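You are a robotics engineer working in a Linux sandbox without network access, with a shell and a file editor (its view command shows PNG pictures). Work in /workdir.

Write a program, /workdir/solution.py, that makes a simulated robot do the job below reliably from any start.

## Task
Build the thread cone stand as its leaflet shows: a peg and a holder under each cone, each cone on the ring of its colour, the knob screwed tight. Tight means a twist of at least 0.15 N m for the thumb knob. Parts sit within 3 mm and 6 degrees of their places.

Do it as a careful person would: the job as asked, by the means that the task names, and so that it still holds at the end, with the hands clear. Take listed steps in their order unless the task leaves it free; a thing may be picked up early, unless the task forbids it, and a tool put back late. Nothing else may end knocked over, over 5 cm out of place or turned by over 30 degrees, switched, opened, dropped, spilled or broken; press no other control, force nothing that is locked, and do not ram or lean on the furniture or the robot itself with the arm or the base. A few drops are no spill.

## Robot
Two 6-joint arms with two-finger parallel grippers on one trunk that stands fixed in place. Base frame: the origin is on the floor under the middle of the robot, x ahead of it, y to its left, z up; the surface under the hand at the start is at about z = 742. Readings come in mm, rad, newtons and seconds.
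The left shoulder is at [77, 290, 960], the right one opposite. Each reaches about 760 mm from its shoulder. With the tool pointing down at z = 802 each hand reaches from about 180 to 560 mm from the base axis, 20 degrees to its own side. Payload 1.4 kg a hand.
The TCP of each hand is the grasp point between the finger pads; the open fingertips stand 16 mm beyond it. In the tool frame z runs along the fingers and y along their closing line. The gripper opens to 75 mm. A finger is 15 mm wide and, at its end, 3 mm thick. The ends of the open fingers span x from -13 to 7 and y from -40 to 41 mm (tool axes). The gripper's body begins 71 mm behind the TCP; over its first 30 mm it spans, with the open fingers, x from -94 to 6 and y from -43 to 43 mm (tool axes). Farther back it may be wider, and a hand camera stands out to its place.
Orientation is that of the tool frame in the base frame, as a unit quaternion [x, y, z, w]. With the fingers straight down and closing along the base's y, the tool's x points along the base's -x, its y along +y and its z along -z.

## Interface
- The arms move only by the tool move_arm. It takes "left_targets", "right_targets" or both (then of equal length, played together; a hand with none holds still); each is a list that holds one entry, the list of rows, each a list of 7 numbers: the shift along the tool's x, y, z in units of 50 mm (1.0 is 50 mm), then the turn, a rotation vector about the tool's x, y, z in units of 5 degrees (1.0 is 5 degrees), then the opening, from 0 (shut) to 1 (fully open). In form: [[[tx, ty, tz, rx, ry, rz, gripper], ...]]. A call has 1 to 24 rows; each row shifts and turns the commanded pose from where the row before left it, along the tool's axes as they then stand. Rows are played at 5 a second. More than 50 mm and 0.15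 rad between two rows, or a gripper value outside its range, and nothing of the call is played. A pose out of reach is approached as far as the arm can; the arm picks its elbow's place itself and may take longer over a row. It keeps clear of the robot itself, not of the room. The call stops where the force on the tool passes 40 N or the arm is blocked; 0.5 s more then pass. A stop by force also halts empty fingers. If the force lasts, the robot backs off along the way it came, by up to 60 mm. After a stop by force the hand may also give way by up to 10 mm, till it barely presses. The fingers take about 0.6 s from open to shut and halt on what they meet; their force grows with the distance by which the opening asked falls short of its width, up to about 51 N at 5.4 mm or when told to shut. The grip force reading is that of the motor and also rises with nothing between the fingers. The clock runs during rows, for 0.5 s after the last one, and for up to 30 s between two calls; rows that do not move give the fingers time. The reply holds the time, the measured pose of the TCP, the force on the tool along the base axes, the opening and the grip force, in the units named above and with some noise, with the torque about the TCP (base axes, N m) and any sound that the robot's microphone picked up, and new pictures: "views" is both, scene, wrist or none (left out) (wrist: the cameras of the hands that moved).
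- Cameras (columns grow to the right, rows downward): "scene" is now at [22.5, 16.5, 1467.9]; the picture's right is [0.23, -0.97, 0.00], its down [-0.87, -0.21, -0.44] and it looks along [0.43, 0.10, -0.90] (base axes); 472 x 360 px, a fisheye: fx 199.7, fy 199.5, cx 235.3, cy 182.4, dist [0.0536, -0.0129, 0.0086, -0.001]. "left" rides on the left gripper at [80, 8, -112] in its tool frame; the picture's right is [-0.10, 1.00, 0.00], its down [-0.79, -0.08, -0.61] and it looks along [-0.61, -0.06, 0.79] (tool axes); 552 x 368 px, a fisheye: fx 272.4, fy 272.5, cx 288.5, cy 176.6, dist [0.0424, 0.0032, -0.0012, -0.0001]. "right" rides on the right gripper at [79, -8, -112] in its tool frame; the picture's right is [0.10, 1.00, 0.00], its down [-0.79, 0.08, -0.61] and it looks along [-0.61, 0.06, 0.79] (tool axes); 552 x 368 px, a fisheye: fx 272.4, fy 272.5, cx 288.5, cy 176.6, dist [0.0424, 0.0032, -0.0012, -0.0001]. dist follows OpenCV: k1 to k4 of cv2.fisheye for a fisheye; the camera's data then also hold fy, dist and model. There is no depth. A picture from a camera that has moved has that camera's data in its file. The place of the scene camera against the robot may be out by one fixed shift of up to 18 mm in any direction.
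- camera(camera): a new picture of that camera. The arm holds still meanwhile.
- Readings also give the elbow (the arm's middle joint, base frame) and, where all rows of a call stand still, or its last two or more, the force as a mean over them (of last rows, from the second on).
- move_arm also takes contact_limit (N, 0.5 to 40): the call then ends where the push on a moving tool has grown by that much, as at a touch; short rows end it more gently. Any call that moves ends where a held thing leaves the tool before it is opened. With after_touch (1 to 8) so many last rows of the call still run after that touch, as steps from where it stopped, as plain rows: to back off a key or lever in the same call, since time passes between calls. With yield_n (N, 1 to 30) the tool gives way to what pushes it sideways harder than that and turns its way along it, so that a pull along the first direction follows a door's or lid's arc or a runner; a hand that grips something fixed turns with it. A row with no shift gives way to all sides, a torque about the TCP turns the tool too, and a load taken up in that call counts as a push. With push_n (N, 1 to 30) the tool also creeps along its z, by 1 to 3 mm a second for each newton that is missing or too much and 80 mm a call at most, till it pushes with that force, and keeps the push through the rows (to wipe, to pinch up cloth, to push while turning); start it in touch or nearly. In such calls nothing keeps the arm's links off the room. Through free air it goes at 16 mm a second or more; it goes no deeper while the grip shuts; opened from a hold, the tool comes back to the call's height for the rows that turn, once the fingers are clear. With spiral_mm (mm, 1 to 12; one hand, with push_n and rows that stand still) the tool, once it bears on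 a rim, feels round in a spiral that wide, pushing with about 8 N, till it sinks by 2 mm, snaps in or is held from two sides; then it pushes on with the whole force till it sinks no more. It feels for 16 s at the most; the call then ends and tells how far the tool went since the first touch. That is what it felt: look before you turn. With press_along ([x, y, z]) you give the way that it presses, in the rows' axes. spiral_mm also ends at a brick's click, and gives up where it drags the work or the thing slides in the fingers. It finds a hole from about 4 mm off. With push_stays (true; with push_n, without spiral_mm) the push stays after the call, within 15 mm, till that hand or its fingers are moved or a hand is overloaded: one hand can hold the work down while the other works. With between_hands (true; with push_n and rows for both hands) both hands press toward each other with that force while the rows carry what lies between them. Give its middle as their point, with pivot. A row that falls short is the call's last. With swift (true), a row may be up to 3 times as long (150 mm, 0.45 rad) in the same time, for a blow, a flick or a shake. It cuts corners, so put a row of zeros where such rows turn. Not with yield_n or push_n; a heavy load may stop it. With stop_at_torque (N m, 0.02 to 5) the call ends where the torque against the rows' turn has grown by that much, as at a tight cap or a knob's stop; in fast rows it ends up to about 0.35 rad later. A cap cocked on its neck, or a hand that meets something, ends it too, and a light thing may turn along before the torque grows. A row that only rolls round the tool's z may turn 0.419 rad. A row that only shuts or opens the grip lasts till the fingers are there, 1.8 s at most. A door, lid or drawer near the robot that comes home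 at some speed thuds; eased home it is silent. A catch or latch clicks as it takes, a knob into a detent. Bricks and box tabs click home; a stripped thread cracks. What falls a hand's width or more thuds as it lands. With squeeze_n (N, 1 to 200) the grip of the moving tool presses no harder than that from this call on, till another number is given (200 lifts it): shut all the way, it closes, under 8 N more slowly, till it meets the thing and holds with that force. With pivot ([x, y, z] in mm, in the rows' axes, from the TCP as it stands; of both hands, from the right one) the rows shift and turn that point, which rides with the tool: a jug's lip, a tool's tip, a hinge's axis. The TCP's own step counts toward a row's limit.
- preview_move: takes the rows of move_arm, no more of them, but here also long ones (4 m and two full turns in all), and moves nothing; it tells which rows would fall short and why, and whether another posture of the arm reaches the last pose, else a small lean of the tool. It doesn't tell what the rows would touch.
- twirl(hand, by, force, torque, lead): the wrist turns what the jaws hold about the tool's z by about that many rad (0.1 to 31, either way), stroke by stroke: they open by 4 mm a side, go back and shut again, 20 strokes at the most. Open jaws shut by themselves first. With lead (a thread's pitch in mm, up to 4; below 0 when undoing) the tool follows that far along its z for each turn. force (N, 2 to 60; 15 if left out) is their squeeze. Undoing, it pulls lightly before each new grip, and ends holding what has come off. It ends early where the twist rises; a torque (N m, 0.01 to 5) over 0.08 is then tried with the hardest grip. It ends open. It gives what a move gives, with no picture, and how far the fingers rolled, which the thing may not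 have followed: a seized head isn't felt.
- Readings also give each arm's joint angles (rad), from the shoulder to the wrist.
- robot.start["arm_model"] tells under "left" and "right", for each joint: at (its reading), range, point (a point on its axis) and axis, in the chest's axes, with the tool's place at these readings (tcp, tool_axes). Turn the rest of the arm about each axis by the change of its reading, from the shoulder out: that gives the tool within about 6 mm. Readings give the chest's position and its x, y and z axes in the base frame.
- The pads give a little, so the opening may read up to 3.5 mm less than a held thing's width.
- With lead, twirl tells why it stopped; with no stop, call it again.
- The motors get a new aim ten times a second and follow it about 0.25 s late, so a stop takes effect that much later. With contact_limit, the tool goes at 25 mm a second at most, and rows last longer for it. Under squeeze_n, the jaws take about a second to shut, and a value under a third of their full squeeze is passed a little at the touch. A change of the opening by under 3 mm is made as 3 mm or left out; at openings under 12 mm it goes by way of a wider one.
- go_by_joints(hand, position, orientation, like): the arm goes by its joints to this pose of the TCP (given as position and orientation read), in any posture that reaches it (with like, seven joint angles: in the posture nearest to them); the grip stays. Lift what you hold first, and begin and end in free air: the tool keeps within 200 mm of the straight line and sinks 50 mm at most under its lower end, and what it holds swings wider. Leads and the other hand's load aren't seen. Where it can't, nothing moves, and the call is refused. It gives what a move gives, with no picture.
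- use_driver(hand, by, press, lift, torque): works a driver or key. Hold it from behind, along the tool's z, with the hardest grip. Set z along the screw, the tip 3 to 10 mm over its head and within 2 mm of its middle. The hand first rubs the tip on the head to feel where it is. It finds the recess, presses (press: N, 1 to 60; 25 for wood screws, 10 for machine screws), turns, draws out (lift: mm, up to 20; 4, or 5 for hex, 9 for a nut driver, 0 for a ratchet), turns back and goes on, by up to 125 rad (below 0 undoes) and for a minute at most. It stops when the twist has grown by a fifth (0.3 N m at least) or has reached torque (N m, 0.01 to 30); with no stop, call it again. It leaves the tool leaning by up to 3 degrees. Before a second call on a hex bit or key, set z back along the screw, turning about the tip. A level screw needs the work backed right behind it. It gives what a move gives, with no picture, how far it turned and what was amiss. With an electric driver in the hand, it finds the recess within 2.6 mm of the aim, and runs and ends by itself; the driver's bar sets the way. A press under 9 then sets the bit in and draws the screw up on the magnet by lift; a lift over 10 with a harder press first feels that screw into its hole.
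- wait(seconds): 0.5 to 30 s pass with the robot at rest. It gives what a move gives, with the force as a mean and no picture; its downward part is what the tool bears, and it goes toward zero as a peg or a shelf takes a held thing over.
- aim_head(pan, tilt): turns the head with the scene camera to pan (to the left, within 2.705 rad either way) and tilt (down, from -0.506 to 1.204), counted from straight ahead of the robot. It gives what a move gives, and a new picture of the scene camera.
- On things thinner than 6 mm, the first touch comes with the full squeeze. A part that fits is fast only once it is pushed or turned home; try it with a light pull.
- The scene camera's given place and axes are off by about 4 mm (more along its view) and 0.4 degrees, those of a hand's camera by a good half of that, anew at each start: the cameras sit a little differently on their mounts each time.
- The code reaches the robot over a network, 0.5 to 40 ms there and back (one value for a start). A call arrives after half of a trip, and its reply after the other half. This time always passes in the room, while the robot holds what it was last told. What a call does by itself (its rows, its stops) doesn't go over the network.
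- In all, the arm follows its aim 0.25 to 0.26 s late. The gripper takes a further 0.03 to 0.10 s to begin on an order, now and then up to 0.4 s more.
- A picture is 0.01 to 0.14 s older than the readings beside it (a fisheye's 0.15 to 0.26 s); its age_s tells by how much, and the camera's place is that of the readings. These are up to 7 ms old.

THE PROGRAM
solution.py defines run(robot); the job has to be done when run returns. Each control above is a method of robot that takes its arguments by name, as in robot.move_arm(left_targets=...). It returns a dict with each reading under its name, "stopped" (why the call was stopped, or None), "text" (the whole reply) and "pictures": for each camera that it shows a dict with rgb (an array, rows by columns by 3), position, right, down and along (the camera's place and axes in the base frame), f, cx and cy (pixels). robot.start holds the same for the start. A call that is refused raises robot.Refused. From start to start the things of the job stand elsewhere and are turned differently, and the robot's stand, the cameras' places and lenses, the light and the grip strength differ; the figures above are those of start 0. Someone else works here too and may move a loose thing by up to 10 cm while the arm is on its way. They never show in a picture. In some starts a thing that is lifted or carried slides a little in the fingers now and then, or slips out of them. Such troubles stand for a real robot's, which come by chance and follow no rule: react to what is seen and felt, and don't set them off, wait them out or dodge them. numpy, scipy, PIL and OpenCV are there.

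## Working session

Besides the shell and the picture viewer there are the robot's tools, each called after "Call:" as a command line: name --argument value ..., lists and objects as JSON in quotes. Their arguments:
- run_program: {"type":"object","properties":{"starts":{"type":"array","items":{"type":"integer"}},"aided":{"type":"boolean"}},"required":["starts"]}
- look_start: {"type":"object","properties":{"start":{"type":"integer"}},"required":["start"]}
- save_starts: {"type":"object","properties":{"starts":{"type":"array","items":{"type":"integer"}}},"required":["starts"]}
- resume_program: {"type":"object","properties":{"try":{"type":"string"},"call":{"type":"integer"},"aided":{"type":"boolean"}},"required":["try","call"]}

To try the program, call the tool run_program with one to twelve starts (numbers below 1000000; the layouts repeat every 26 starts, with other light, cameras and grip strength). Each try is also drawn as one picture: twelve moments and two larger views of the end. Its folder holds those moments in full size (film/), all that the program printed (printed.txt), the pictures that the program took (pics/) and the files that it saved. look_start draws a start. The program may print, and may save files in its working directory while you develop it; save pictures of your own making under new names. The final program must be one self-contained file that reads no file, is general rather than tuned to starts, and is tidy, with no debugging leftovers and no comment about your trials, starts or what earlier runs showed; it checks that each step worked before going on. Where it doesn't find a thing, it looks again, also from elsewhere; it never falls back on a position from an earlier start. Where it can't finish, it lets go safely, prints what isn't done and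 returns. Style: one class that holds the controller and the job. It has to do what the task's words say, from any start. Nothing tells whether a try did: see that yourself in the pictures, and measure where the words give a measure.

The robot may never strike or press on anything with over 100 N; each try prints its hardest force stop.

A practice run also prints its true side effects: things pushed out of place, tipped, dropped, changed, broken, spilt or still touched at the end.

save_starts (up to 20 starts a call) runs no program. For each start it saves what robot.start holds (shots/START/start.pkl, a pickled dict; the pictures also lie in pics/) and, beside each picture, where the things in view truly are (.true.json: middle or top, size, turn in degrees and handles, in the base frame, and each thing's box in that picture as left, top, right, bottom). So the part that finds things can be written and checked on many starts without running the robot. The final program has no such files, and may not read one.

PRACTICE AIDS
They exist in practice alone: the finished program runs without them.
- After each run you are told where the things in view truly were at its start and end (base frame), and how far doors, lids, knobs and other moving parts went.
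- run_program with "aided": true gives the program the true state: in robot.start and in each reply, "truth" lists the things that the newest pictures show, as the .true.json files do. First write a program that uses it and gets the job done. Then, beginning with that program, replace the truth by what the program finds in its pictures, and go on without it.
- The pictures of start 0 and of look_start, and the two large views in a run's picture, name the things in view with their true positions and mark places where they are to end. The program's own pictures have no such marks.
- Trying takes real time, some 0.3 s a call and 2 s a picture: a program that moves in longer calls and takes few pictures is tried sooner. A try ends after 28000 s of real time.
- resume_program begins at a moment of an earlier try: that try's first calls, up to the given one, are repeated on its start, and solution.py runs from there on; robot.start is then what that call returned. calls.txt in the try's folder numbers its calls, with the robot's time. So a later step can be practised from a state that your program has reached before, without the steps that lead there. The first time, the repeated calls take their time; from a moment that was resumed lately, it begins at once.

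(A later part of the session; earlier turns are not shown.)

View /workdir/runs/045_start218/film.png

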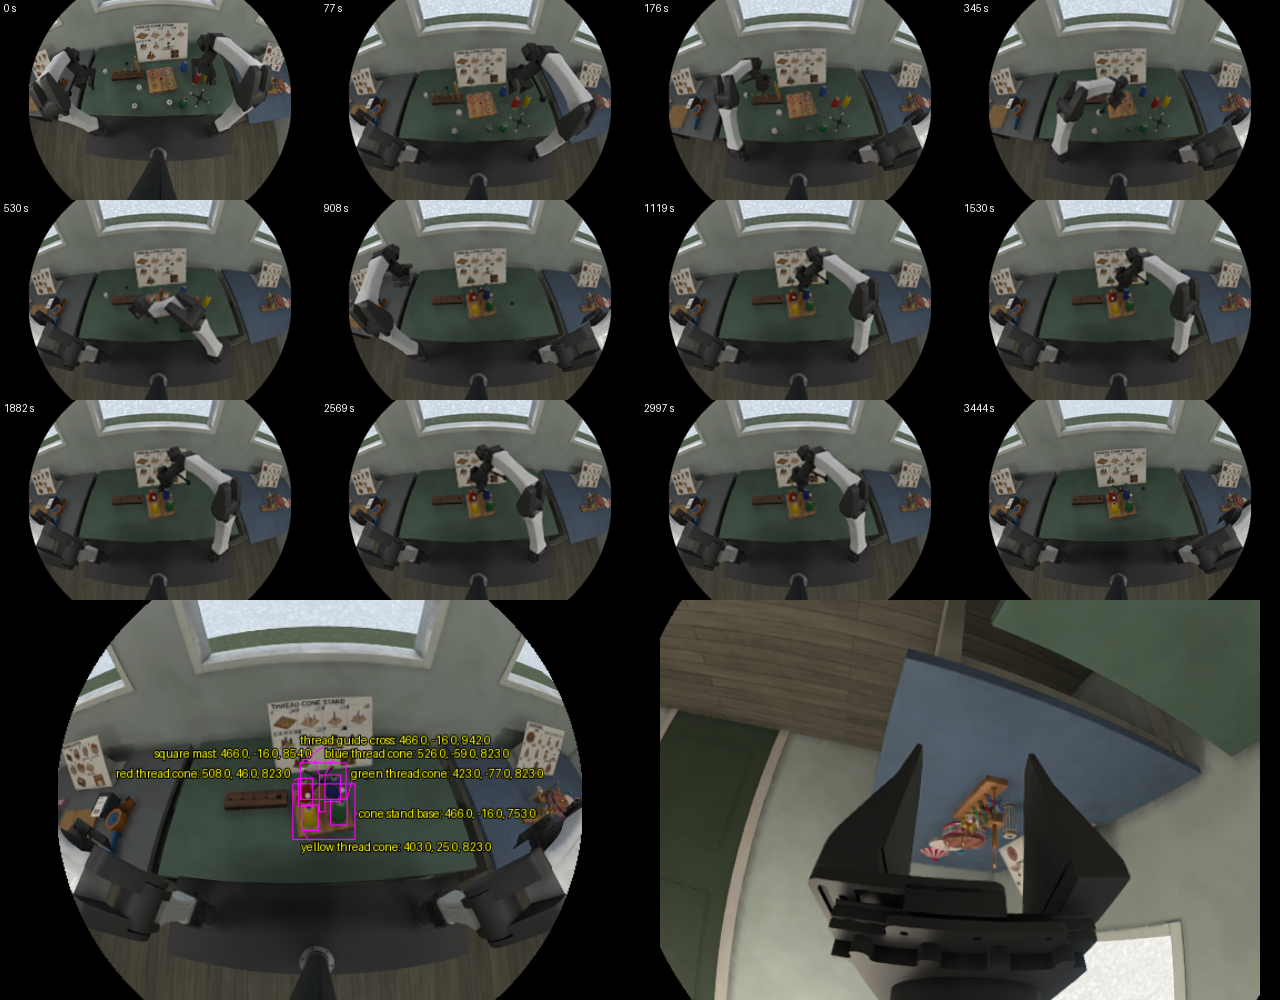

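```bash
cd /workdir && cat src/f_job*
```

```text
    # ------------------------------------------------------------------------------------------------ handling

    def hover_over(self, arm, part, grip, place):
        self.travel(arm, joints_for(arm, shift(hover_height(part) * Z) @ part.pose @ grip), place.gap)

    def take_hold(self, arm, part, grip, place, squeeze):
        """Come down on a part till the tool has the pose grip in the part's frame, and shut the fingers."""
        self.line(arm, shift(8 * Z) @ part.pose @ grip)
        self.line(arm, part.pose @ grip, speed=0.2)
        if not self.settle(arm, part.pose @ grip):
            raise RuntimeError(f"the fingers were held up on their way to the {name(part)}")
        if is_lying(part.pose):
            self.play(arm, gap=0, squeeze_n=GENTLE_GRIP)
        self.move(arm, gap=0, hold=3, squeeze_n=squeeze)
        off = origin(inverse(self.tool(arm)) @ part.pose @ grip)
        self.held = Record(arm=arm, part=part, place=place, grip=grip, source=part.pose,
                           pose=shift(off * [1, 0, 1]) @ inverse(grip))
        self.note('gripped', off, self.gap(arm), self.reading[arm.name + '_grip_force'])  #dbg
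        if not self.grips():
            raise RuntimeError(f"the fingers missed the {name(part)}")

    def pick(self, arm, part, grip, place):
        """Take a part and lift it clear."""
        part.failed_grips.append(part.pose @ grip)
        self.hover_over(arm, part, grip, place)
        self.inspect(arm, part)
        self.take_hold(arm, part, grip, place, KINDS[part.kind].squeeze)
        part.failed_grips.clear()
        self.line(arm, shift(35 * Z) @ self.tool(arm), speed=0.3)
        self.check_hold(self.look(arm))

    def open_fingers(self, arm, gap):
        """Take the load off the arm, so that it doesn't spring, and open its fingers."""
        self.move(arm, [self.joints(arm)], hold=0)
        self.move(arm, [self.joints(arm)], gap, hold=3)
        arm.lag = np.zeros(6)

    def let_go(self):
        """Leave the held part where it is and rise clear of it. Returns views of it from below and from above."""
        arm, part, gap = self.held.arm, self.held.part, self.held.place.gap
        part.pose, self.held = self.held_pose(), None
        self.open_fingers(arm, gap)
        close = self.look(arm)
        self.line(arm, shift(hover_height(part) * Z) @ self.tool(arm))
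        return [close, self.look(arm)]

    def aim_at(self, seat, view):
        """From a view above a seat: where the held part has to go, by the base and by what stands there already."""
        kind = self.held.part.kind
        mouth = origin(seat) + KINDS[kind].entry * Z
        spread = self.find_base_again(view, mouth)
        goal, mouth = self.base.pose @ seat, carry(self.base.pose, mouth)
        for thing in self.fitted(KINDS[kind].onto):
            if np.allclose(origin(thing.seat - seat)[:2], 0):
                foot = self.base.pose @ shift(origin(seat) * [1, 1, 0] + MAST_FOOT * Z)
                tilt = 1 if thing.kind == "peg" else 0.5
                found = locate([view], thing, self.known(thing), foot, [0.6 * spread] * 3 + [tilt, tilt, 1])
                off = carry(found.pose @ inverse(thing.pose), mouth) - mouth
                self.note('onto', off, found.score, found.shown, 'err', self.error(thing, thing.pose, 1), '->', self.error(thing, found.pose, 1))  #dbg
                if found.score > GONE:
                    goal = shift(off * [1, 1, 0]) @ goal
        return goal

    def bring(self, seat):
        """Carry the held part to just above its seat. Returns the seat as it is turned to suit, and the way to lean."""
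        arm, part = self.held.arm, self.held.part
        spec = KINDS[part.kind]
        seats = seat @ turn(Z, np.arange(spec.sides) * 2 * np.pi / spec.sides)
        score, ways = self.rate_fits(arm, part, self.base.pose @ seat, inverse(seat) @ seats @ inverse(self.held.pose))
        best = stroke(score > 0)[0] if part.kind == "knob" and score.max() > 0 else score.argmax()
        self.note('bring', name(part), score[best], ways[best])  #dbg
        if np.isinf(score[best]):
            raise RuntimeError(f"the {name(part)} can't be fitted as it is held")
        above = shift((spec.clear + 22) * Z) @ self.base.pose @ seats[best]
        self.travel(arm, joints_for(arm, above @ inverse(self.held.pose)))
        return seats[best], ways[best]

    def height_over(self, goal):
        return origin(self.held_pose() - goal)[2]

    def hook_in(self, goal, way):
        """Lean the part so that its rim catches in the opening, draw it to the middle and stand it up.

        Returns the goal, with its height set by the touch; None if the part was held up on its way down.
        """
        spec, arm, across = KINDS[self.held.part.kind], self.held.arm, np.cross(Z, way)
        mouth, draw = shift(spec.entry * Z) @ goal, np.sign(spec.drag) * way

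        def at(height, along, lean):
            return shift(height * Z + along * draw) @ about(origin(mouth), turn(across, lean * spec.lean)) @ mouth

        back, tool, over = -abs(spec.drag), inverse(self.held.pose), spec.clear - spec.entry
        for height, speed, tolerance in sorted({(over + 12, 0.4, 2.5), (over + 5, 0.2, 1.2), (5, 0.2, 1.2)})[::-1]:
            self.line(arm, at(height, back, 1) @ tool, speed=speed)
            on_screw = self.height_over(mouth) > 8.5 > height and over > 0
            if on_screw or not self.settle(arm, at(height, back, 1) @ tool, tolerance):
                return None
            if speed < 0.3: self.trace('hover', mouth, draw)  #dbg
        if self.bear([(at(z, back, 1), -push * Z) for z, push in ((3, 0), (1, 0), (0, 0.8), (0, 1.6), (0, 2.5))]):
            return None
        self.trace('touch', mouth, draw)  #dbg
        touch = np.clip(self.height_over(mouth), -3, 8)
        mouth, along = shift(touch * Z) @ mouth, back / 3
        for force in DRAGS[:5 + spec.wobble // 2]:
            off = origin(self.held_pose() - mouth)
            if off[2] < -min(spec.sink + 1, 3) or off @ draw > 8 + 1.6 * spec.wobble or self.reading["stopped"]:
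                break
            aside = -np.clip(off @ across / 4, -0.5, 0.5)
            self.bear([(at(-1, along, 1), force * draw + (aside + side) * across - 2 * Z)
                       for side in (0, 0.7, -0.7, 0)])
            self.trace(f'drag {force}', mouth, draw)  #dbg
            along = np.clip(origin(self.held_pose() - mouth) @ draw, 0, spec.wobble)
        self.bear([(at(-1 - min(spec.sink + 1, 3) * share, max(along, 0), 1 - share), (1 - share) * draw - 3 * Z)
                   for share in np.arange(1, 7) / 6])
        self.trace('upright', mouth, draw)  #dbg
        return shift(touch * Z) @ goal

    def lower_onto(self, goal):
        """Lower the part straight over its peg. Returns the goal; None if the part was held up on its way down."""
        spec, arm, tool = KINDS[self.held.part.kind], self.held.arm, goal @ inverse(self.held.pose)
        self.settle(arm, shift((spec.clear + 22) * Z) @ tool)
        self.line(arm, shift((spec.entry + 10) * Z) @ tool)
        if not self.settle(arm, shift((spec.entry + 7) * Z) @ tool):
            return None
        self.line(arm, shift(12 * Z) @ tool, speed=0.3)
        return goal

    def press(self, goal, push):
        """Press the part down with a force, rocking it a little so that it can't jam."""
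        here = shift(max(self.height_over(goal), -5) * Z) @ goal
        rocks = turn(Z, np.arange(7) * 1.2)[:, :3, 0] * np.array([0.5, 1, 1, 1, 1, 0.5, 0])[:, None]
        forces = np.linspace(push - 3, push, 7)[:, None] * (0.1 * rocks - Z)
        stopped = self.bear([(here, force) for force in forces])
        self.trace(f'push {push:.0f}', goal, X)  #dbg
        return stopped

    def is_started(self, goal):
        """Whether the part has gone in: it sinks well under a light push, or else it withstands a light pull."""
        spec = KINDS[self.held.part.kind]
        for push in (6, 9) if spec.push > 9 else (4,):
            if self.height_over(goal) > spec.entry - 8:
                self.press(goal, push)
        *aside, height = origin(self.held_pose() - goal)
        if np.hypot(*aside) > 12 + spec.wobble:
            return False
        if spec.entry - spec.sink < height < spec.entry - 1.5 and spec.push > 10:
            self.bear([(shift(height * Z) @ goal, pull * Z) for pull in (-6, -3, 0, 1.5, 2.5)])
            self.trace('pull', goal, X)  #dbg
            return self.height_over(goal) < height + 2
        return height <= spec.entry - spec.sink

    def comes_away(self, goal):
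        """Lift the part after a miss. One that its hole holds back has gone in after all."""
        arm, spec = self.held.arm, KINDS[self.held.part.kind]
        arm.lag = np.zeros(6)
        self.line(arm, shift((spec.clear + 22) * Z) @ goal @ inverse(self.held.pose))
        if spec.push > 10 and self.height_over(goal) < spec.entry + 2:
            self.note('STUCK', self.height_over(goal))  #dbg
            arm.lag = np.zeros(6)
            return False
        return True

    def push_home(self, goal):
        """Press the part into its place with a force that grows till it is there. Returns whether it got there."""
        firm = KINDS[self.held.part.kind].push
        least, most = firm - 10 * (self.held.part.tries == 1), firm + 5 if self.held.pose[2, 2] < -np.cos(STEEP) else 10
        for push in range(10, most + 1, 5):
            before = self.height_over(goal)
            stopped, height = self.press(goal, push), self.height_over(goal)
            if stopped or height < (-6 if firm > 10 else 3) or push >= least and before < 3 and before - height < 2:
                break
        here = shift(origin(self.held_pose() - goal)) @ goal
        self.bear([(here, -force * Z) for force in np.linspace(push, 1, push // 4 + 1)[1:]])
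        self.trace('eased', goal, X)  #dbg
        return before < 3 or before - 2 < origin(here - goal)[2] < 6 or origin(here - goal)[2] < 0.5

    def slide_down(self, goal):
        """Lower the part along its peg."""
        *aside, height = origin(self.held_pose() - goal)
        self.bear([(shift([*aside, z]) @ goal, -Z) for z in np.linspace(height, 2, int(abs(height) / 8) + 2)[1:]])
        self.trace('slid', goal, X)  #dbg

    def engage(self, seat):
        """Get the held part started in or on what takes it at its seat. Returns its goal."""
        arm, part = self.held.arm, self.held.part
        spec, misses, slid = KINDS[part.kind], 0, True
        for attempt in range(len(NEAR_MISSES)):
            if slid:
                seat, way = self.bring(seat)
            view = self.look(arm)
            slid = self.check_hold(view, suspect=attempt > 0)
            if slid:
                misses = 0
                continue
            goal, (along, aside) = self.aim_at(seat, view), NEAR_MISSES[misses]
            if spec.lean:
                reverse = misses % 2 and self.rate_leans(arm, part, goal, goal @ inverse(self.held.pose), [-way])[0] > 0
                lean = -way if reverse else way
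                tried = shift(along * np.sign(spec.drag) * lean + aside * np.cross(Z, way)) @ goal
                felt = self.hook_in(tried, lean)
            else:
                tried = shift(1.5 * along * way + 2.5 * aside * np.cross(Z, way)) @ goal
                felt = self.lower_onto(tried)
            felt = None if felt is None else shift(origin(felt - tried)) @ goal
            if felt is None or not self.is_started(felt):
                self.note('MISSED')  #dbg
                felt, misses = None if self.comes_away(goal) else goal, misses + 1
            if felt is not None:
                part.seat, part.proud = seat, self.height_over(felt)
                return felt
        raise RuntimeError(f"the {name(part)} did not go in")

    def leave(self, goal, felt_home):
        """Let go of a part at its seat. It is home if it looks so, and felt so unless it slides home by itself."""
        part = self.held.part
        part.proud = 0.0 if felt_home else max(self.height_over(goal), 0)
        seated = self.check_seat(self.let_go(), part)
        part.home = seated and (felt_home or KINDS[part.kind].push == 10) and part.proud < 4

    def fit(self, seat):
        """Start the held part in its seat on the base, and send it home if this grip allows."""
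        part = self.held.part
        part.tries = 1
        goal = self.engage(seat)
        if part.kind == "knob":
            self.turn_down(goal, 0, self.stroke_end(goal))
        elif KINDS[part.kind].entry > 20:
            self.slide_down(goal)
        self.leave(goal, part.kind != "knob" and self.push_home(goal))

    def finish(self, part):
        """Take a better grip on a part that is started, and push or screw it home."""
        options = []
        for arm in self.arms:
            for tilt, grips in zip(TILTS, grip_poses(part)):
                scores = self.rate_fits(arm, part, self.base.pose @ part.seat, grips, leaning=False)[0]
                first, count = stroke(scores > 0) if part.kind == "knob" else (scores.argmax(), 0)
                score = scores[first] + 5 * count - 10 * abs(tilt - 0.2) - 30 * (tilt > STEEP)
                options.append((score, arm, grips[first]))
        score, arm, grip = max(options, key=lambda option: option[0])
        self.note('===== FINISH', name(part), arm.name, np.degrees(np.arctan2(-grip[2, 0], -grip[2, 2])), score)  #dbg
        if np.isinf(score):
            raise RuntimeError(f"the {name(part)} is out of reach at its seat")
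        self.hover_over(arm, part, grip, usual_hold(part))
        if not self.check_seat([self.look(arm)], part):
            part.pose = part.seat = None
            raise RuntimeError(f"the {name(part)} is not at its seat")
        goal = self.base.pose @ part.seat
        part.pose = shift(carry(part.pose, origin(grip)) - carry(goal, origin(grip))) @ goal
        if part.kind == "knob":
            goal = shift(origin(part.pose - goal) * [1, 1, 0]) @ goal
            self.take_hold(arm, part, grip, usual_hold(part), LIGHT_GRIP)
            self.leave(goal, self.screw(goal, grip))
        else:
            self.take_hold(arm, part, grip, usual_hold(part), KINDS[part.kind].squeeze)
            self.leave(goal, self.push_home(goal))

    def twist(self):
        return self.reading[self.held.arm.name + "_torque"][2]

    def stroke_end(self, goal):
        """How far the hand can turn the knob clockwise from its goal."""
        angles = np.arange(0, -5, -0.13)
        scores = self.rate_fits(self.held.arm, self.held.part, goal, turn(Z, angles) @ inverse(self.held.pose))[0]
        return angles[np.argmin(np.r_[scores[1:] > 0, False])]

    def turn_down(self, goal, start, end, **options):
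        here, steps = shift(self.height_over(goal) * Z) @ goal, int(max(start - end, 0) / 0.13) + 2
        self.bear([(here @ turn(Z, angle), -3 * Z) for angle in np.linspace(start, end, steps)[1:]], **options)
        self.trace('turned', goal @ turn(Z, end), X)  #dbg

    def screw(self, goal, grip):
        """Turn the knob down stroke by stroke with a light grip, then tighten it with a hard one, if it can be."""
        arm, end, stiff = self.held.arm, self.stroke_end(goal), False
        for _ in range(int(50 / max(-end, 0.8)) + 4):
            angle = 0.0
            while angle > end and not (stiff and self.twist() >= TIGHT):
                step = end if not stiff else -0.035 if self.twist() > STIFF else -0.1
                self.turn_down(goal, angle, angle + step)
                angle += step
            if stiff and self.twist() >= TIGHT:
                reached = heading(inverse(goal) @ self.held_pose())
                self.turn_down(goal, angle, reached + MAST_PLAY, squeeze_n=LIGHT_GRIP / 3)
                return True
            stiff = self.twist() > STIFF
            self.open_fingers(arm, 46)
            self.follow(arm, joints_for(arm, shift(3 * Z) @ goal @ turn(Z, np.linspace(end, 0, 12)[1:]) @ grip))
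            self.settle(arm, shift(3 * Z) @ goal @ grip, 1)
            self.knob_truth(arm)  #dbg
            self.move(arm, gap=0, hold=3, squeeze_n=KINDS["knob"].squeeze if stiff else LIGHT_GRIP)
            if not self.grips():
                break
        return False

    def set_down(self, spot, rest):
        """Lower the held part to a pose on the table, from which it comes to rest at another, and let go.

        Where it has turned in the fingers by more than the hand can make up for, it is set down as it hangs.
        """
        arm, part, tool = self.held.arm, self.held.part, inverse(self.held.pose)
        if np.isinf(self.rate(arm, part, rises([6, 40]) @ spot @ tool, self.held.place)):
            hanging = spot @ self.held.grip @ self.held.pose
            spot = shift((lowest(part, spot) - lowest(part, hanging)) * Z) @ hanging
        self.travel(arm, joints_for(arm, shift(40 * Z) @ spot @ tool))
        self.line(arm, shift(6 * Z) @ spot @ tool)
        self.settle(arm, shift(5 * Z) @ spot @ tool, 3)
        self.bear([(shift(z * Z) @ spot, -push * Z) for z, push in ((2, 0), (0, 0), (0, 1.5), (0, 3), (0, 5))])
        self.trace('set down', spot, X)  #dbg
        self.let_go()
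        part.pose, part.relays = shift(origin(part.pose - spot) * [1, 1, 0]) @ rest, part.relays + 1

    def free_spots(self, part, rest, goal):
        """Poses for a part that rests in this way on free places among the things, the handiest on its way first."""
        headings, least = (1, 25) if is_upright(rest) else (KINDS[part.kind].height // 20 + 1, 12)
        spots = grid(np.arange(250, 600, 35), np.arange(-525, 526, 35), [self.table] * headings)
        poses = shift(spots) @ turn(Z, self.random.uniform(0, 2 * np.pi, len(spots))) @ rest
        balls = np.array(KINDS[part.kind].balls)
        middles = carry(poses, balls[:, :3])
        room = np.minimum(room_at(middles, self.known(part)), room_in(self.worktop, middles) + 35)
        room = (room - balls[:, 3]).min(1)
        detour = (np.linalg.norm(spots - origin(part.pose), axis=1) + np.linalg.norm(spots - origin(goal), axis=1)
                  + np.abs(spots[:, 0] - 380) - 3 * np.minimum(room, 90))
        return [poses[k] for k in np.argsort(detour) if room[k] > least]

    def plan_relay(self, part, rest, picks, place):
        """The best way to bring a part to rest in this way where it can be gripped to be fitted, or to be stood up.

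        Failing that, a lying part is brought to where it can be gripped from above and turned round.
        """
        spec, goals = KINDS[part.kind], [self.base.pose @ seat for seat in self.seats_for(part)]
        if is_upright(rest):
            tilts = TILTS
            fits = [np.max([self.rate_fits(arm, part, goal, grip_poses(part))[0].max(1) for goal in goals], 0)
                    for arm in self.arms]
        else:
            tilts = np.r_[TILTS, np.pi / 2]
            fits = [np.where(tilts < np.pi / 2, ROOMY, 1)] * len(self.arms)
        leans = ANY_TILTS - np.sign(ANY_TILTS) * np.arccos(rest[2, 2])
        tips = np.clip(leans, -0.26, 0.26) * (spec.height < place.width and abs(rest[2, 2] - part.pose[2, 2]) > 0.5)
        best = None
        for count, spot in enumerate(self.free_spots(part, rest, goals[0])):
            if best and best.onward > 1 and count > 20:
                break
            onward = max(np.minimum(self.rate_picks(arm, part, spot, tilts)[0].max(1), fit).max()
                         for arm, fit in zip(self.arms, fits))
            for arm, (pick_scores, pick_tools) in zip(self.arms, picks) if onward > 0 else []:
                set_scores, set_tools = self.rate_picks(arm, part, spot, ANY_TILTS - tips, place)
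                ease = np.minimum(pick_scores.max(1), set_scores.max(1))
                scores = ease - np.abs(leans - 0.2) + onward
                k = scores.argmax()
                if np.isfinite(scores[k]) and (best is None or scores[k] > best.score):
                    grip = inverse(part.pose) @ pick_tools[k, pick_scores[k].argmax()]
                    pose = set_tools[k, set_scores[k].argmax()] @ inverse(grip)
                    best = Record(score=scores[k], ease=ease[k], onward=onward, arm=arm, grip=grip, place=place,
                                  rest=spot, pose=shift((self.table - lowest(part, pose)) * Z) @ pose)
        return best

    def relay_plans(self, part, fallen):
        """Ways to set a part down better: upright if that can be done, else lying. Other holds serve only for that."""
        for place in KINDS[part.kind].holds[:None if fallen else 1]:
            picks = [self.rate_picks(arm, part, part.pose, ANY_TILTS, place) for arm in self.arms]
            for rest in resting_poses(part, fallen) if np.isfinite([scores for scores, _ in picks]).any() else []:
                if is_lying(rest) or is_upright(rest) and place is usual_hold(part):
                    self.foreseen = self.still_to_come(part.kind)
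                    plan = self.plan_relay(part, rest, picks, place)
                    self.foreseen = []
                    yield plan

    def relay(self, part):
        """Pick a part that can't be fitted as it rests, to set it down better. Returns whether that can be done."""
        fallen, plan = not is_upright(part.pose), None
        if part.relays < MOST_RELAYS and (fallen or part.kind not in RODS):
            for other in filter(None, self.relay_plans(part, fallen)):
                plan = other if plan is None or other.ease > plan.ease else plan
                if plan.ease > 18 or part.relays:
                    break
        if plan:
            self.note('RELAY', name(part), plan.arm.name, origin(part.pose), origin(plan.pose), plan.ease, plan.place.at, np.degrees(np.arccos(plan.rest[2, 2].clip(-1, 1))))  #dbg
            self.errand = lambda: self.set_down(plan.pose, plan.rest)
            self.pick(plan.arm, part, plan.grip, plan.place)
        return plan is not None

    # ------------------------------------------------------------------------------------------------ the steps

    def open_seats(self, kind):
        """The seats of a kind of part that are still empty, by the colour of their ring."""
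        places = RINGS if kind in ("peg", "holder", "cone") else {None: (0, 0)}
        seats = {colour: shift([*at, KINDS[kind].foot]) for colour, at in places.items()}
        return {colour: seat for colour, seat in seats.items()
                if not any(np.allclose(origin(seat - part.seat), 0) for part in self.fitted(kind))}

    def seats_for(self, part):
        return [seat for colour, seat in self.open_seats(part.kind).items() if part.colour in (None, colour)]

    def still_to_come(self, kind):
        """The parts that will stand on the base by the time that this kind has its turn."""
        return [new_thing(earlier, self.base.pose @ seat) for earlier in list(KINDS)[:list(KINDS).index(kind)]
                for seat in self.open_seats(earlier).values()]

    def hemmed_in(self, kind):
        """Loose parts for later steps that can be reached now, but no more once the stand has grown."""
        for part in [thing for thing in self.loose() if thing.kind not in (*RODS, kind) and thing.pose is not None]:
            if np.linalg.norm(origin(part.pose - self.base.pose)) < 250:
                self.foreseen = self.still_to_come(part.kind)
                then = max(self.rate_picks(arm, part, part.pose)[0].max() for arm in self.arms)
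                self.foreseen = []
                if then < 0 <= max(self.rate_picks(arm, part, part.pose)[0].max() for arm in self.arms):
                    yield part

    def fetch(self, kind):
        """Pick one more part of a kind: of those that suit each other, the pair whose seat is farthest away."""
        seats = self.open_seats(kind)
        parts = [thing for thing in self.loose() if thing.kind == kind and thing.pose is not None]
        if not parts:
            raise RuntimeError(f"no {kind} is to be seen")
        goals = [self.base.pose @ seat for seat in seats.values()]
        plans = self.plan(parts, goals)
        scores = np.full((len(parts), len(seats)), -100.0)
        for pair, plan in plans.items():
            scores[pair] = plan.score
        scores[np.array([[part.colour not in (None, colour) for colour in seats] for part in parts])] = -1000
        i, j = max(zip(*linear_sum_assignment(-scores)),
                   key=lambda pair: min(scores[pair], 25) + 0.05 * goals[pair[1]][0, 3])
        if scores[i, j] < 0 and self.relay(parts[i]):
            return
        if (i, j) not in plans:
            raise RuntimeError(f"the {name(parts[i])} can't be brought to its place")
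        plan = plans[i, j]
        self.note('=====', name(plan.part), plan.arm.name, np.degrees(plan.tilt), plan.score, origin(plan.part.pose), list(seats)[j])  #dbg
        self.errand = lambda: self.fit(list(seats.values())[j])
        self.pick(plan.arm, plan.part, plan.grip, usual_hold(plan.part))

    def undone(self):
        """The parts that are not yet home, in the leaflet's order."""
        return [thing for kind in KINDS for thing in self.things if thing.kind == kind and not thing.home]

    def next_step(self):
        started = [part for part in self.undone() if part.seat is not None]
        if self.held:
            self.errand()
        elif started and started[0].tries < 4:
            started[0].tries += 1
            self.finish(started[0])
        elif started:
            print(f"The {name(started[0])} goes no farther, and may not be home.")
            started[0].home = True
        elif not any(self.relay(part) for part in self.hemmed_in(self.undone()[0].kind)):
            self.fetch(self.undone()[0].kind)

    def free_hand(self, keep=()):
        """Let go of a part that is lost or started at its seat; put any other back, unless it is of a kind to keep."""
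        if self.held:
            self.play(self.held.arm, hold=4)
        if self.held and not self.grips():
            arm, part, gap = self.held.arm, self.held.part, self.held.place.gap
            part.pose, part.seat, part.relays, self.held = None, None, 0, None
            self.open_fingers(arm, gap)
            above = shift(hover_height(part) * Z) @ self.tool(arm)
            if self.clearance(arm, [joints_for(arm, above)], arm.gap)[0] > LEAST_ROOM:
                self.line(arm, above)
        elif self.held and self.held.part.seat is not None:
            self.let_go()
        elif self.held and self.held.part.kind not in keep:
            self.set_down(self.held.source, self.held.source)

    def build(self):
        """Go through the steps. After a mishap, see anew where everything is and go on from there."""
        self.get_bearings()
        for _ in range(MOST_MISHAPS):
            try:
                self.free_hand(keep=RODS)
                self.survey()
                self.report()  #dbg
                while self.undone():
                    self.next_step()
                return
            except (RuntimeError, self.robot.Refused) as trouble:
                self.note('TROUBLE', trouble)  #dbg
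                print(f"Looking again, because {trouble}.")

    def run(self):
        for stage in (self.build, self.free_hand, self.park):
            try:
                stage()
            except (RuntimeError, self.robot.Refused) as trouble:
                print(f"Stopped, because {trouble}.")
        print("Not in place: " + ", ".join(map(name, self.undone())) if self.undone() else "The stand is built.")
```

```bash
cd /workdir && head -3 runs/045_start218/calls.txt | cut -c1-400; sed -n '480,640p' runs/045_start218/calls.txt | cut -c1-110 | head -20; ls runs/045_start218/pics | grep png | tr '\n' ' ' | cut -c1-6000; cat dev/h2.py; cat dev/m0.py; cat dev/b.sh
```

```text
1 3.8 s move_arm
2 7.7 s move_arm
3 8.9 s aim_head
480 845.8 s move_arm
481 847.7 s move_arm
482 849.8 s move_arm
483 852.0 s move_arm
484 852.7 s move_arm
485 854.0 s move_arm
486 854.1 s camera
487 856.0 s move_arm
488 856.0 s camera
489 861.7 s move_arm
490 867.0 s move_arm
491 867.8 s move_arm
492 867.8 s camera
493 870.4 s move_arm
494 872.1 s move_arm
495 877.0 s move_arm
496 878.3 s move_arm
497 879.0 s move_arm
498 880.7 s move_arm
499 882.7 s move_arm
000_left.png 000_right.png 000_scene.png 004_scene.png 007_left.png 009_left.png 012_left.png 014_left.png 017_left.png 019_left.png 022_left.png 026_right.png 029_right.png 031_right.png 034_right.png 036_right.png 039_right.png 041_right.png 044_right.png 046_right.png 049_right.png 051_right.png 053_right.png 058_left.png 060_left.png 063_left.png 065_left.png 067_left.png 070_left.png 075_left.png 078_left.png 093_left.png 095_left.png 098_left.png 1012_right.png 1028_right.png 103_left.png 1044_right.png 1062_right.png 106_left.png 1084_right.png 1086_right.png 1088_right.png 1090_right.png 1092_right.png 1094_right.png 1096_right.png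 1099_left.png 1101_left.png 1103_left.png 1105_left.png 1107_left.png 1110_right.png 1116_right.png 1118_right.png 1136_right.png 1152_right.png 1168_right.png 1188_right.png 1205_right.png 1221_right.png 1238_right.png 1260_right.png 1262_right.png 1264_right.png 1266_right.png 1268_right.png 1270_right.png 1272_right.png 1275_left.png 1277_left.png 1279_left.png 127_left.png 1281_left.png 1283_left.png 1286_right.png 1291_right.png 1293_right.png 130_left.png 1311_right.png 1328_right.png 132_left.png 1344_right.png 1360_right.png 1378_right.png 1394_right.png 140_left.png 1411_right.png 1433_right.png 1435_right.png 1437_right.png 1439_right.png 143_left.png 1441_right.png 1443_right.png 1446_right.png 1450_left.png 1452_left.png 1454_left.png 1456_left.png 1458_left.png 1461_right.png 1466_right.png 1468_right.png 1484_right.png 1500_right.png 1516_right.png 1533_right.png 1549_right.png 1565_right.png 1582_right.png 159_left.png 1605_right.png 1607_right.png 1609_right.png 1611_right.png 1613_right.png 1615_right.png 1617_right.png 1621_left.png 1623_left.png 1625_left.png 1627_left.png 1629_left.png 1632_right.png 1637_right.png 1639_right.png 1654_right.png 1670_right.png 1687_right.png 1704_right.png 1720_right.png 1739_right.png 1756_right.png 1782_right.png 1784_right.png 1786_right.png 1788_right.png 1790_right.png 1792_right.png 1794_right.png 1798_left.png 1800_left.png 1802_left.png 1804_left.png 1806_left.png 1809_right.png 1815_right.png 1817_right.png 182_left.png 1833_right.png 1849_right.png 184_left.png 1866_right.png 187_left.png 1882_right.png 1898_right.png 1914_right.png 192_left.png 1933_right.png 194_left.png 1958_right.png 1960_right.png 1962_right.png 1965_right.png 1967_right.png 1969_right.png 1971_right.png 1974_left.png 1976_left.png 1978_left.png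 1980_left.png 1982_left.png 1985_right.png 1991_right.png 1993_right.png 2009_right.png 2028_right.png 2044_right.png 2060_right.png 2077_right.png 2096_right.png 2113_right.png 2138_right.png 2140_right.png 217_left.png 219_left.png 221_left.png 230_left.png 232_left.png 246_left.png 259_left.png 261_left.png 267_right.png 274_right.png 276_right.png 291_right.png 293_right.png 298_left.png 303_left.png 305_left.png 322_left.png 324_left.png 329_right.png 336_right.png 338_right.png 349_right.png 351_right.png 355_left.png 360_left.png 362_left.png 382_left.png 384_left.png 388_right.png 395_right.png 398_right.png 409_right.png 411_right.png 416_left.png 421_left.png 423_left.png 434_left.png 437_left.png 440_right.png 445_right.png 447_right.png 457_right.png 460_right.png 462_right.png 467_right.png 469_right.png 478_right.png 480_right.png 482_right.png 488_right.png 490_right.png 502_right.png 504_right.png 507_left.png 513_left.png 515_left.png 533_left.png 535_left.png 540_right.png 549_right.png 551_right.png 553_right.png 555_right.png 557_right.png 561_left.png 563_left.png 565_left.png 567_left.png 569_left.png 572_right.png 577_right.png 579_right.png 597_right.png 616_right.png 633_right.png 649_right.png 669_right.png 686_right.png 706_right.png 729_right.png 731_right.png 733_right.png 736_right.png 738_right.png 740_right.png 742_right.png 745_left.png 747_left.png 749_left.png 751_left.png 753_left.png 756_right.png 761_right.png 763_right.png 779_right.png 795_right.png 814_right.png 833_right.png 849_right.png 866_right.png 885_right.png 911_right.png 913_right.png 915_right.png 917_right.png 919_right.png 921_right.png 923_right.png 926_left.png 928_left.png 930_left.png 932_left.png 934_left.png 937_right.png 942_right.png 944_right.png 961_right.png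 978_right.png 995_right.png 
exec(open('/workdir/dev/V.py').read())
def viewat(p):
    j=jobat(p); arm=[a for a in j.arms if a.name==p['cam']][0]
    j.robot=Record(camera=lambda camera:{'pictures':{camera:p['pic']}}); j.note=lambda *a:None; j.error=lambda *a:''
    return j,arm,j.look(arm)
if __name__=='__main__' and 'h2' in sys.argv[0]:
  ims=[]
  for c in pickle.load(open('/tmp/cases.pkl','rb'))[::2]:
    j,arm,v=viewat(c['aim']); ims.append(wire(v,[j.held.part],2,gamma=.7)[:600,330:830])
  save('a',ims,4,0.8)
def main(job): job.run()
cd /workdir; cat src/[a-f]_*.py dev/aided.py $1 > solution.py; python dev/chk.py solution.py
```

```bash
cd /workdir && cat src/e_see*
```

```text
    # ------------------------------------------------------------------------------------------------ looking

    def known(self, but=None):
        return [thing for thing in self.things if thing.pose is not None and thing is not but]

    def loose(self):
        """The parts that are neither fitted nor held."""
        return [thing for thing in self.things
                if thing.kind in KINDS and thing.seat is None and not (self.held and thing is self.held.part)]

    def fitted(self, kind):
        return [thing for thing in self.things if thing.kind == kind and thing.seat is not None]

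    def set_base(self, pose):
        self.base.pose = pose
        for thing in self.things:
            if thing.seat is not None:
                thing.pose = None if pose is None else pose @ thing.seat @ shift(thing.proud * Z)

    def balance(self, camera, view):
        """Set a view's tones against those of the table's top, as this camera has seen it so far."""
        bare = on_table(on_level(view, self.table), -150) & np.isinf(depth_map(view, self.known()))
        self.table_tones.setdefault(camera, []).append(view.tone[::2, ::2][bare][::20])
        view.tone = view.tone - np.median(np.vstack(self.table_tones[camera]), 0)
        return view

    def look(self, arm):
        """A picture from a hand's camera. The sides of a held rod show against the fingers, so these count as open."""
        picture = self.robot.camera(camera=arm.name)["pictures"][arm.name]
        if self.held:
            self.held.part.pose = self.held_pose()
        hand = Record(kind="hand", pose=self.tool(arm), pieces=hand_pieces(self.gap(arm) + 7 * (self.gap(arm) < 20)))
        return self.balance(arm.name, new_view(picture, hand.pose @ arm.mount, [hand]))

    def look_from_head(self, pan):
        picture = self.robot.aim_head(pan=pan, tilt=1.0)["pictures"]["scene"]
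        return self.balance("scene", new_view(picture, camera_pose(picture)))

    def look_round(self, arm):
        """Pictures from high over a hand's half of the table, each time from slightly other places."""
        views, stations = [], LOOKOUTS + self.random.uniform(-0.1, 0.1, LOOKOUTS.shape) * [1, 0, 0, 0, 1, 1]
        for station in stations[self.clearance(arm, stations, FULL_GAP, self.holds(arm)) > LEAST_ROOM]:
            self.travel(arm, station, None if self.holds(arm) else FULL_GAP)
            views.append(self.look(arm))
        return views

    def best_views(self, views, thing):
        """The few views that show most of a thing."""
        shares = [match([view], [depth_map(view, self.known(thing))], thing, thing.pose[None]).shown[0]
                  for view in views]
        worth = [share ** 2 / np.linalg.norm(middle(thing) - origin(view.pose)) for share, view in zip(shares, views)]
        return [views[k] for k in np.argsort(worth)[:-4:-1]]

    def find_near(self, views, thing, spread=4, spin=3, askew=0):
        """Find a thing close to where it is taken to be."""
        return locate(self.best_views(views, thing), thing, self.known(thing), shift(middle(thing)),
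                      [spread, spread, askew, askew, askew, spin])

    def guesses(self, views, thing, fallen):
        """A few poses that a missing thing may have, where the views show its tint."""
        tint, spin = tints_of(thing)[0], 180 if fallen else 90 if thing is self.rack else 45
        alike = [other for other in self.known() if other.pieces[0].tint in (tint, None)]
        seeds = [(likeness(view.tone[::2, ::2], TINTS[tint]) > 0.6) & np.isinf(depth_map(view, alike))
                 for view in views]
        hidden = [depth_map(view, self.known()) for view in views]
        for floor in (0, BASE_TOP) if fallen else (0,):
            for rest in resting_poses(thing, fallen):
                guess = new_thing(thing.kind, shift((self.table + floor) * Z) @ rest)
                levels = [on_level(view, middle(guess)[2]) * [1, 1, 0] for view in views]
                blobs = [cells & on_table(level - 400 * X * (thing is self.leaflet))
                         for cells, level in zip(seeds, levels)]
                spots = np.vstack([level[cells] for cells, level in zip(blobs, levels)])
                odds = np.concatenate([blob_shares(cells) for cells in blobs])
                odds *= (room_at(spots + (self.table + 20) * Z, self.known()) < 0) == bool(floor)
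                if odds.any():
                    spots = self.random.choice(spots, 1000, p=odds / odds.sum())
                    yield from likely_poses(views, hidden, thing, guess.pose, spots, np.radians(spin), self.random)

    def can_rest(self, part):
        """Whether a part at its pose is clear of all else, and has the table or a thing under it."""
        under = np.r_[middle(part)[:2], lowest(part, part.pose) - 8]
        needed = np.ptp(corners(part), axis=0).min() / 2 - (10 if part.kind == "cone" else 2)
        return (room_at(middle(part), self.known()) > needed
                and (under[2] < self.table or room_at(under, self.known()) < 0))

    def search(self, views, thing, least, fallen=False, askew=0):
        """Look all over the views for a thing: standing as it was laid out, or fallen, and then maybe propped askew.

        It gets a new pose only where that scores more than least. Returns the score.
        """
        best, thing.pose = Record(score=least, pose=thing.pose), None
        if thing.kind in RODS and not fallen and self.rack.pose is not None:
            poses, spreads = [self.rack.pose @ shift([x, 0, RACK_FLOOR]) for x in RACK_SLOTS], (3, 0)
        else:
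            poses, spreads = self.guesses(views, thing, fallen), (leeway(thing), 12)
        for guess in (new_thing(thing.kind, pose, thing.colour) for pose in poses):
            if best.score < SURE and room_at(middle(guess), self.known()) > 3:
                found = self.find_near(views, guess, *spreads, askew)
                guess.pose = found.pose
                if found.score > best.score and found.shown > 0.5 and (thing.kind not in KINDS or self.can_rest(guess)):
                    best = found
        thing.pose = best.pose
        if thing is self.base and best.pose is not None:
            self.set_base(turned_to_rings(self.best_views(views, thing)[0], best.pose))
        self.note('SEARCH', name(thing), fallen, *([] if best.pose is None else [middle(thing), best.pose[2, 2], best.score, 1.0]))  #dbg
        return best.score

    def take_stock(self, views, things):
        """Bring what is known of these things up to date with the views."""
        for thing in things:
            if thing.pose is not None:
                found = self.find_near(views, thing)
                if found.shown > 0.4:
                    if found.score <= FOUND: self.note('LOST', name(thing), origin(thing.pose), found.score, found.shown)  #dbg
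                    thing.pose = found.pose if found.score > FOUND else None
        self.set_base(self.base.pose)
        missing = [thing for thing in things if thing.pose is None]
        for thing, score in zip(missing, [self.search(views, thing, FOUND) for thing in missing]):
            least = FOUND if thing.pose is None else score + 0.15
            for askew in (0, 6):
                if thing.kind in KINDS and least < SURE:
                    least = self.search(views, thing, least, fallen=True, askew=askew) + 0.1

    def sight_base(self, view, spread):
        """The camera's pose in the frame of the base, which may seem so far off, and the share of its rings seen."""
        frame = shift(middle(self.base))
        pose = nudged(self.base, frame, seek([view], [depth_map(view, self.known(self.base))], self.base, frame,
                                             spread * np.array([1, 1, 0.5, 0.1, 0.1, 0.15])))
        cameras = inverse(np.array([pose, self.base.pose]))[:, None] @ view.pose
        cameras = (cameras @ turn(np.radians(grid(*[np.linspace(-2, 2, 5)] * 3)))).reshape(-1, 4, 4)
        return fit_rings(view, cameras[ring_scores(view, cameras).argmax()], inverse(self.base.pose) @ view.pose,
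                         spread * np.array([1, 1, 0.25, 0.05, 0.05, 0.25]) * (1 if spread < 5 else 10))

    def calibration_stations(self, arm, count=7):
        """Joint angles from which a hand's camera sees the base's rings well, as unlike each other as can be."""
        *place, yaw, tilt, roll = self.random.uniform([-230, -330, 130, -2.2, -0.3, -0.6],
                                                      [130, 330, 300, 2.2, 0.7, 0.6], (8000, 6)).T
        axes = turn(Z, yaw) @ turn(Y, np.pi - tilt) @ turn(X, roll)
        tools = shift(origin(self.base.pose) + np.transpose(place)) @ axes
        view = new_view(self.robot.start["pictures"][arm.name], arm.mount)
        rings = carry(self.base.pose, ring_marks(6)[0])
        pixels = project(view, rings, tools @ arm.mount)
        hand = depth_map(view, [Record(kind="hand", pose=np.eye(4), pieces=hand_pieces(FULL_GAP))])
        shown = (np.isinf(at_cells(hand, pixels + [0, 15])) & in_picture(view, pixels, 20)).mean(1)
        away = origin(tools @ arm.mount) - rings.mean(0)
        q = joints_for(arm, tools)
        worth = shown ** 3 * np.minimum(unit(away)[:, 2], 0.8) / np.maximum(np.linalg.norm(away, axis=1), 280)
        worth[q[:, 2] <= 0.9] = 0
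        for way in (0 * Z, X, -X, Y, -Y):
            tried = worth > 0.3 * worth.max()
            beside = joints_for(arm, shift(30 * way) @ tools[tried])
            worth[tried] *= self.clearance(arm, beside, FULL_GAP) >= TRAVEL_ROOM
            worth[~tried] = 0
        chosen = [np.argmax(worth / (1 + np.abs(q[:, 5])))]
        while len(chosen) < count:
            unlike = np.linalg.norm(np.clip(q[:, None] - q[chosen], -1, 1), axis=-1).min(1)
            chosen.append(np.argmax(unlike * worth ** 1.5))
        self.note('stations', (worth > 0).sum(), worth[chosen] * 3500)  #dbg
        return q[sorted((k for k in chosen if worth[k] > 0), key=lambda k: -np.inf if k == chosen[0] else q[k, 5])]

    def calibrate(self, arm):
        """Find what an arm's readings and its camera's mount are off by, from views of the base's rings."""
        angles, cameras, misfit = [], [], np.inf
        for station in self.calibration_stations(arm):
            if self.clearance(arm, [station], FULL_GAP)[0] > LEAST_ROOM:
                self.travel(arm, station)
                camera, share = self.sight_base(self.look(arm), 8 if cameras else 25)
                self.note('cal', arm.name, share)  #dbg
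                if share > 0.4:
                    angles.append(joints_for(arm.given, self.read_tool(arm)))
                    cameras.append(self.base.pose @ camera)
                    model, misfit = fit_arm(arm, np.array(angles), np.array(cameras), middle(self.base))
                    vars(arm).update(vars(model))
        self.note('calibrated', len(cameras), misfit, np.degrees(arm.offsets), origin(arm.root - arm.given.root))  #dbg
        return len(cameras) >= 5 and misfit < 2.5

    def find_large_things(self):
        """Find base, leaflet and rack from the head, or failing that from the hands."""
        large = [self.base, self.leaflet, self.rack]
        for pan in (0.0, 0.4, -0.4):
            if pan == 0 or any(thing.pose is None for thing in large):
                self.take_stock([self.look_from_head(pan)], large)
        for arm in self.arms:
            for view in self.look_round(arm) if any(thing.pose is None for thing in large) else []:
                self.take_stock([view], [thing for thing in large if thing.pose is None])
        if self.base.pose is None or self.rack.pose is None:
            raise RuntimeError("the base or the rack of pegs is nowhere to be seen")

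    def get_bearings(self):
        """With the arms out of the head's sight, find the large things; then fit each arm's model against the base."""
        for arm in self.arms:
            self.follow(arm, [self.joints(arm) - [0, 0.35, 0, 0, 0, 0], PARKED])
        for _ in range(3):
            self.find_large_things()
            self.foreseen = [new_thing("clutter", shift(self.table * Z))]
            self.foreseen += [new_thing("mast", self.rack.pose @ shift([x, 0, RACK_FLOOR])) for x in RACK_SLOTS[::4]]
            if all(self.calibrate(arm) for arm in self.arms):
                self.trunk.pose = shift(sum(origin(arm.root - arm.given.root) for arm in self.arms) / 2)
                self.foreseen = []
                return
            self.park()
        raise RuntimeError("the hands' cameras don't agree with the arms' readings")

    def survey(self):
        """Look over the whole table with both hands, and find where all loose things now are."""
        arms = [self.held.arm] if self.held else sorted(self.arms, key=self.is_parked)
        views = [view for arm in arms for view in self.look_round(arm)]
        self.take_stock(views, [self.base, self.rack] + self.loose())
        if self.base.pose is None:
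            raise RuntimeError("the base is nowhere to be seen")
        self.worktop = self.worktop or footprint(self.known(self.trunk))
        for part in self.loose():
            for seat in self.seats_for(part):
                if part.pose is None and part.tries:
                    self.see_seated(views, part, seat, 2.5, FOUND)

    def find_base_again(self, view, point):
        """Set the base's pose from a hand's picture, so that it is right against this hand at a point on the base.

        Returns how far off it may still be: more where too little of its rings is in sight.
        """
        self.set_base(shift((self.table - self.base.pose[2, 3]) * Z) @ self.base.pose)
        points, outward, _ = ring_marks()
        rings = carry(self.base.pose, [points - 6.5 * outward, points + 6.5 * outward])
        pixels, hidden = project(view, rings), depth_map(view, self.known(self.base))
        in_sight = at_cells(hidden, pixels) > np.linalg.norm(rings - origin(view.pose), axis=-1)
        due = (in_sight & in_picture(view, pixels, 10)).all(0).mean()
        for spread in (4, 15):
            camera, share = self.sight_base(view, spread)
            if share > max(0.1, 0.3 * due):
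                seen = view.pose @ inverse(camera)
                pose = shift(carry(seen, point)) @ turn(Z, heading(seen)) @ shift(-point)
                self.note('base', share, due, origin(pose - self.base.pose), np.degrees(rotation_vector(seen @ inverse(self.base.pose))))  #dbg
                self.set_base(pose)
                return 0.5
            self.note('NO BASE', share, due)  #dbg
            if due < 0.35 or spread > 4 and self.find_near([view], self.base).score > FOUND:
                return 2.5
        raise RuntimeError("the base is no longer where it was")

    def inspect(self, arm, part):
        """From just above a loose part, see that it is still there, and exactly where."""
        found = locate([self.look(arm)], part, self.known(part), shift(middle(part)), [4.5, 4.5, 2.5, 0, 0, 2])
        self.note('inspect', origin(found.pose - part.pose), found.score, found.shown, 'err', self.error(part, found.pose))  #dbg
        if found.score > GONE:
            part.pose = found.pose
        elif found.shown > 0.25:
            part.pose = None
            raise RuntimeError(f"the {name(part)} is no longer where it was")

    def see_seated(self, views, part, seat, spread, least=GONE):
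        """Whether a part shows at a seat, home or as proud as it was felt to be. If it does, note how it stands."""
        home, best = self.base.pose @ seat, Record(score=least, pose=None)
        for height in {0, 8 * round(part.proud / 8)}:
            guess = new_thing(part.kind, home @ shift(height * Z), part.colour)
            guess.marks = [values[carry(seat, part.marks[0])[:, 2] > BASE_TOP - 1] for values in part.marks]
            found = locate(views, guess, self.known(part), guess.pose, [spread, spread, 4, 1.5, 1.5, 2])
            self.note('VERIFY', name(part), part.proud, origin(found.pose - home), found.score, found.shown, 'true', self.true_seat(guess, seat))  #dbg
            if found.score > best.score and origin(found.pose - home)[2] > -6:
                best = found
        if best.pose is not None:
            part.pose, part.seat, part.proud = best.pose, seat, max(origin(best.pose - home)[2], 0)
        return best.pose is not None

    def check_seat(self, views, part):
        return self.see_seated(views, part, part.seat, self.find_base_again(views[-1], origin(part.seat)))

    def grips(self):
        """Whether the fingers stand as wide as the part that they should hold."""
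        return abs(self.gap(self.held.arm) + 1 - self.held.place.width) < 5

    def check_hold(self, view, suspect=False):
        """See that the part is in the fingers, and how it sits there. Returns whether it has slid a good way.

        Where that is suspected, less evidence of it will do.
        """
        part, tool = self.held.part, self.tool(self.held.arm)
        if not self.grips():
            raise RuntimeError(f"the {name(part)} is not in the fingers")
        tilt = np.arctan2(self.held.pose[0, 2], self.held.pose[2, 2])
        pads, others = tool @ shift(self.held.place.beyond * Z) @ turn(Y, tilt), self.known(part)
        still, sunk = (new_thing(part.kind, part.pose, part.colour, HELD_MARKS) for _ in range(2))
        hidden, lower = [depth_map(view, others)], rises(-np.arange(4, hover_height(part) - 24, 1.5)) @ part.pose
        sunk.pose = lower[match([view], hidden, sunk, lower, 2.5).evidence.argmax()]
        ways = [locate([view], still, others, pads, [0.8, 0.5, 0.5, 0.2, 0.2, 0.3]),
                locate([view], sunk, others, pads, [1, 0.5, 1.5, 0.2, 1, 0.3]),
                locate([view], still, others, pads, [2, 0.4, 2.5, 0.3, 16 if suspect else 8, 0.5])]
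        evidence = match([view], hidden, still, np.array([way.pose for way in ways]), 1.5).evidence
        found = ways[np.argmax(evidence - ([0, 0.04, 0.05] if suspect else [0, 0.11, 0.2]))]
        self.evidence = evidence  #dbg
        if found is not ways[0]: self.note('SLID', evidence * 100)  #dbg
        self.note('hold', origin(inverse(pads) @ found.pose @ inverse(part.pose) @ pads), np.degrees(rotation_vector(inverse(pads) @ found.pose @ inverse(part.pose) @ pads)), found.score, found.shown, 'err', self.error(part, part.pose), '->', self.error(part, found.pose), 'gap', self.gap(self.held.arm))  #dbg
        before = part.pose
        if found.score > GONE and found.shown > 0.4:
            part.pose, self.held.pose = found.pose, inverse(tool) @ found.pose
        return np.linalg.norm(origin(part.pose - before)) > 7 or np.linalg.norm((part.pose - before)[:3, 2]) > 0.1
```

```bash
cd /workdir && cat > dev/mont.py <<'E'
import sys,cv2,glob,numpy as np,os
run=sys.argv[1]; cols=int(sys.argv[2]); sc=float(sys.argv[3]); ims=[]
for n in sys.argv[4:]:
    f=glob.glob(f'/workdir/runs/{run}/pics/{int(n):03d}_*.png')[0]
    im=cv2.imread(f); im=((im/255.)**.7*255).astype('uint8'); im=cv2.resize(im,None,fx=sc,fy=sc,interpolation=cv2.INTER_CUBIC)
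    cv2.putText(im,os.path.basename(f),(3,14),0,.5,(0,255,255)); ims.append(im)
while len(ims)%cols: ims.append(ims[0]*0)
cv2.imwrite('/workdir/v/a.png',np.vstack([np.hstack(ims[i:i+cols]) for i in range(0,len(ims),cols)]))
E
rm -f v/a.png; python dev/mont.py 045_start218 3 0.9 513 515 533 535 540 572 577 579 597 616 633 706
```

```text
(no output)
```

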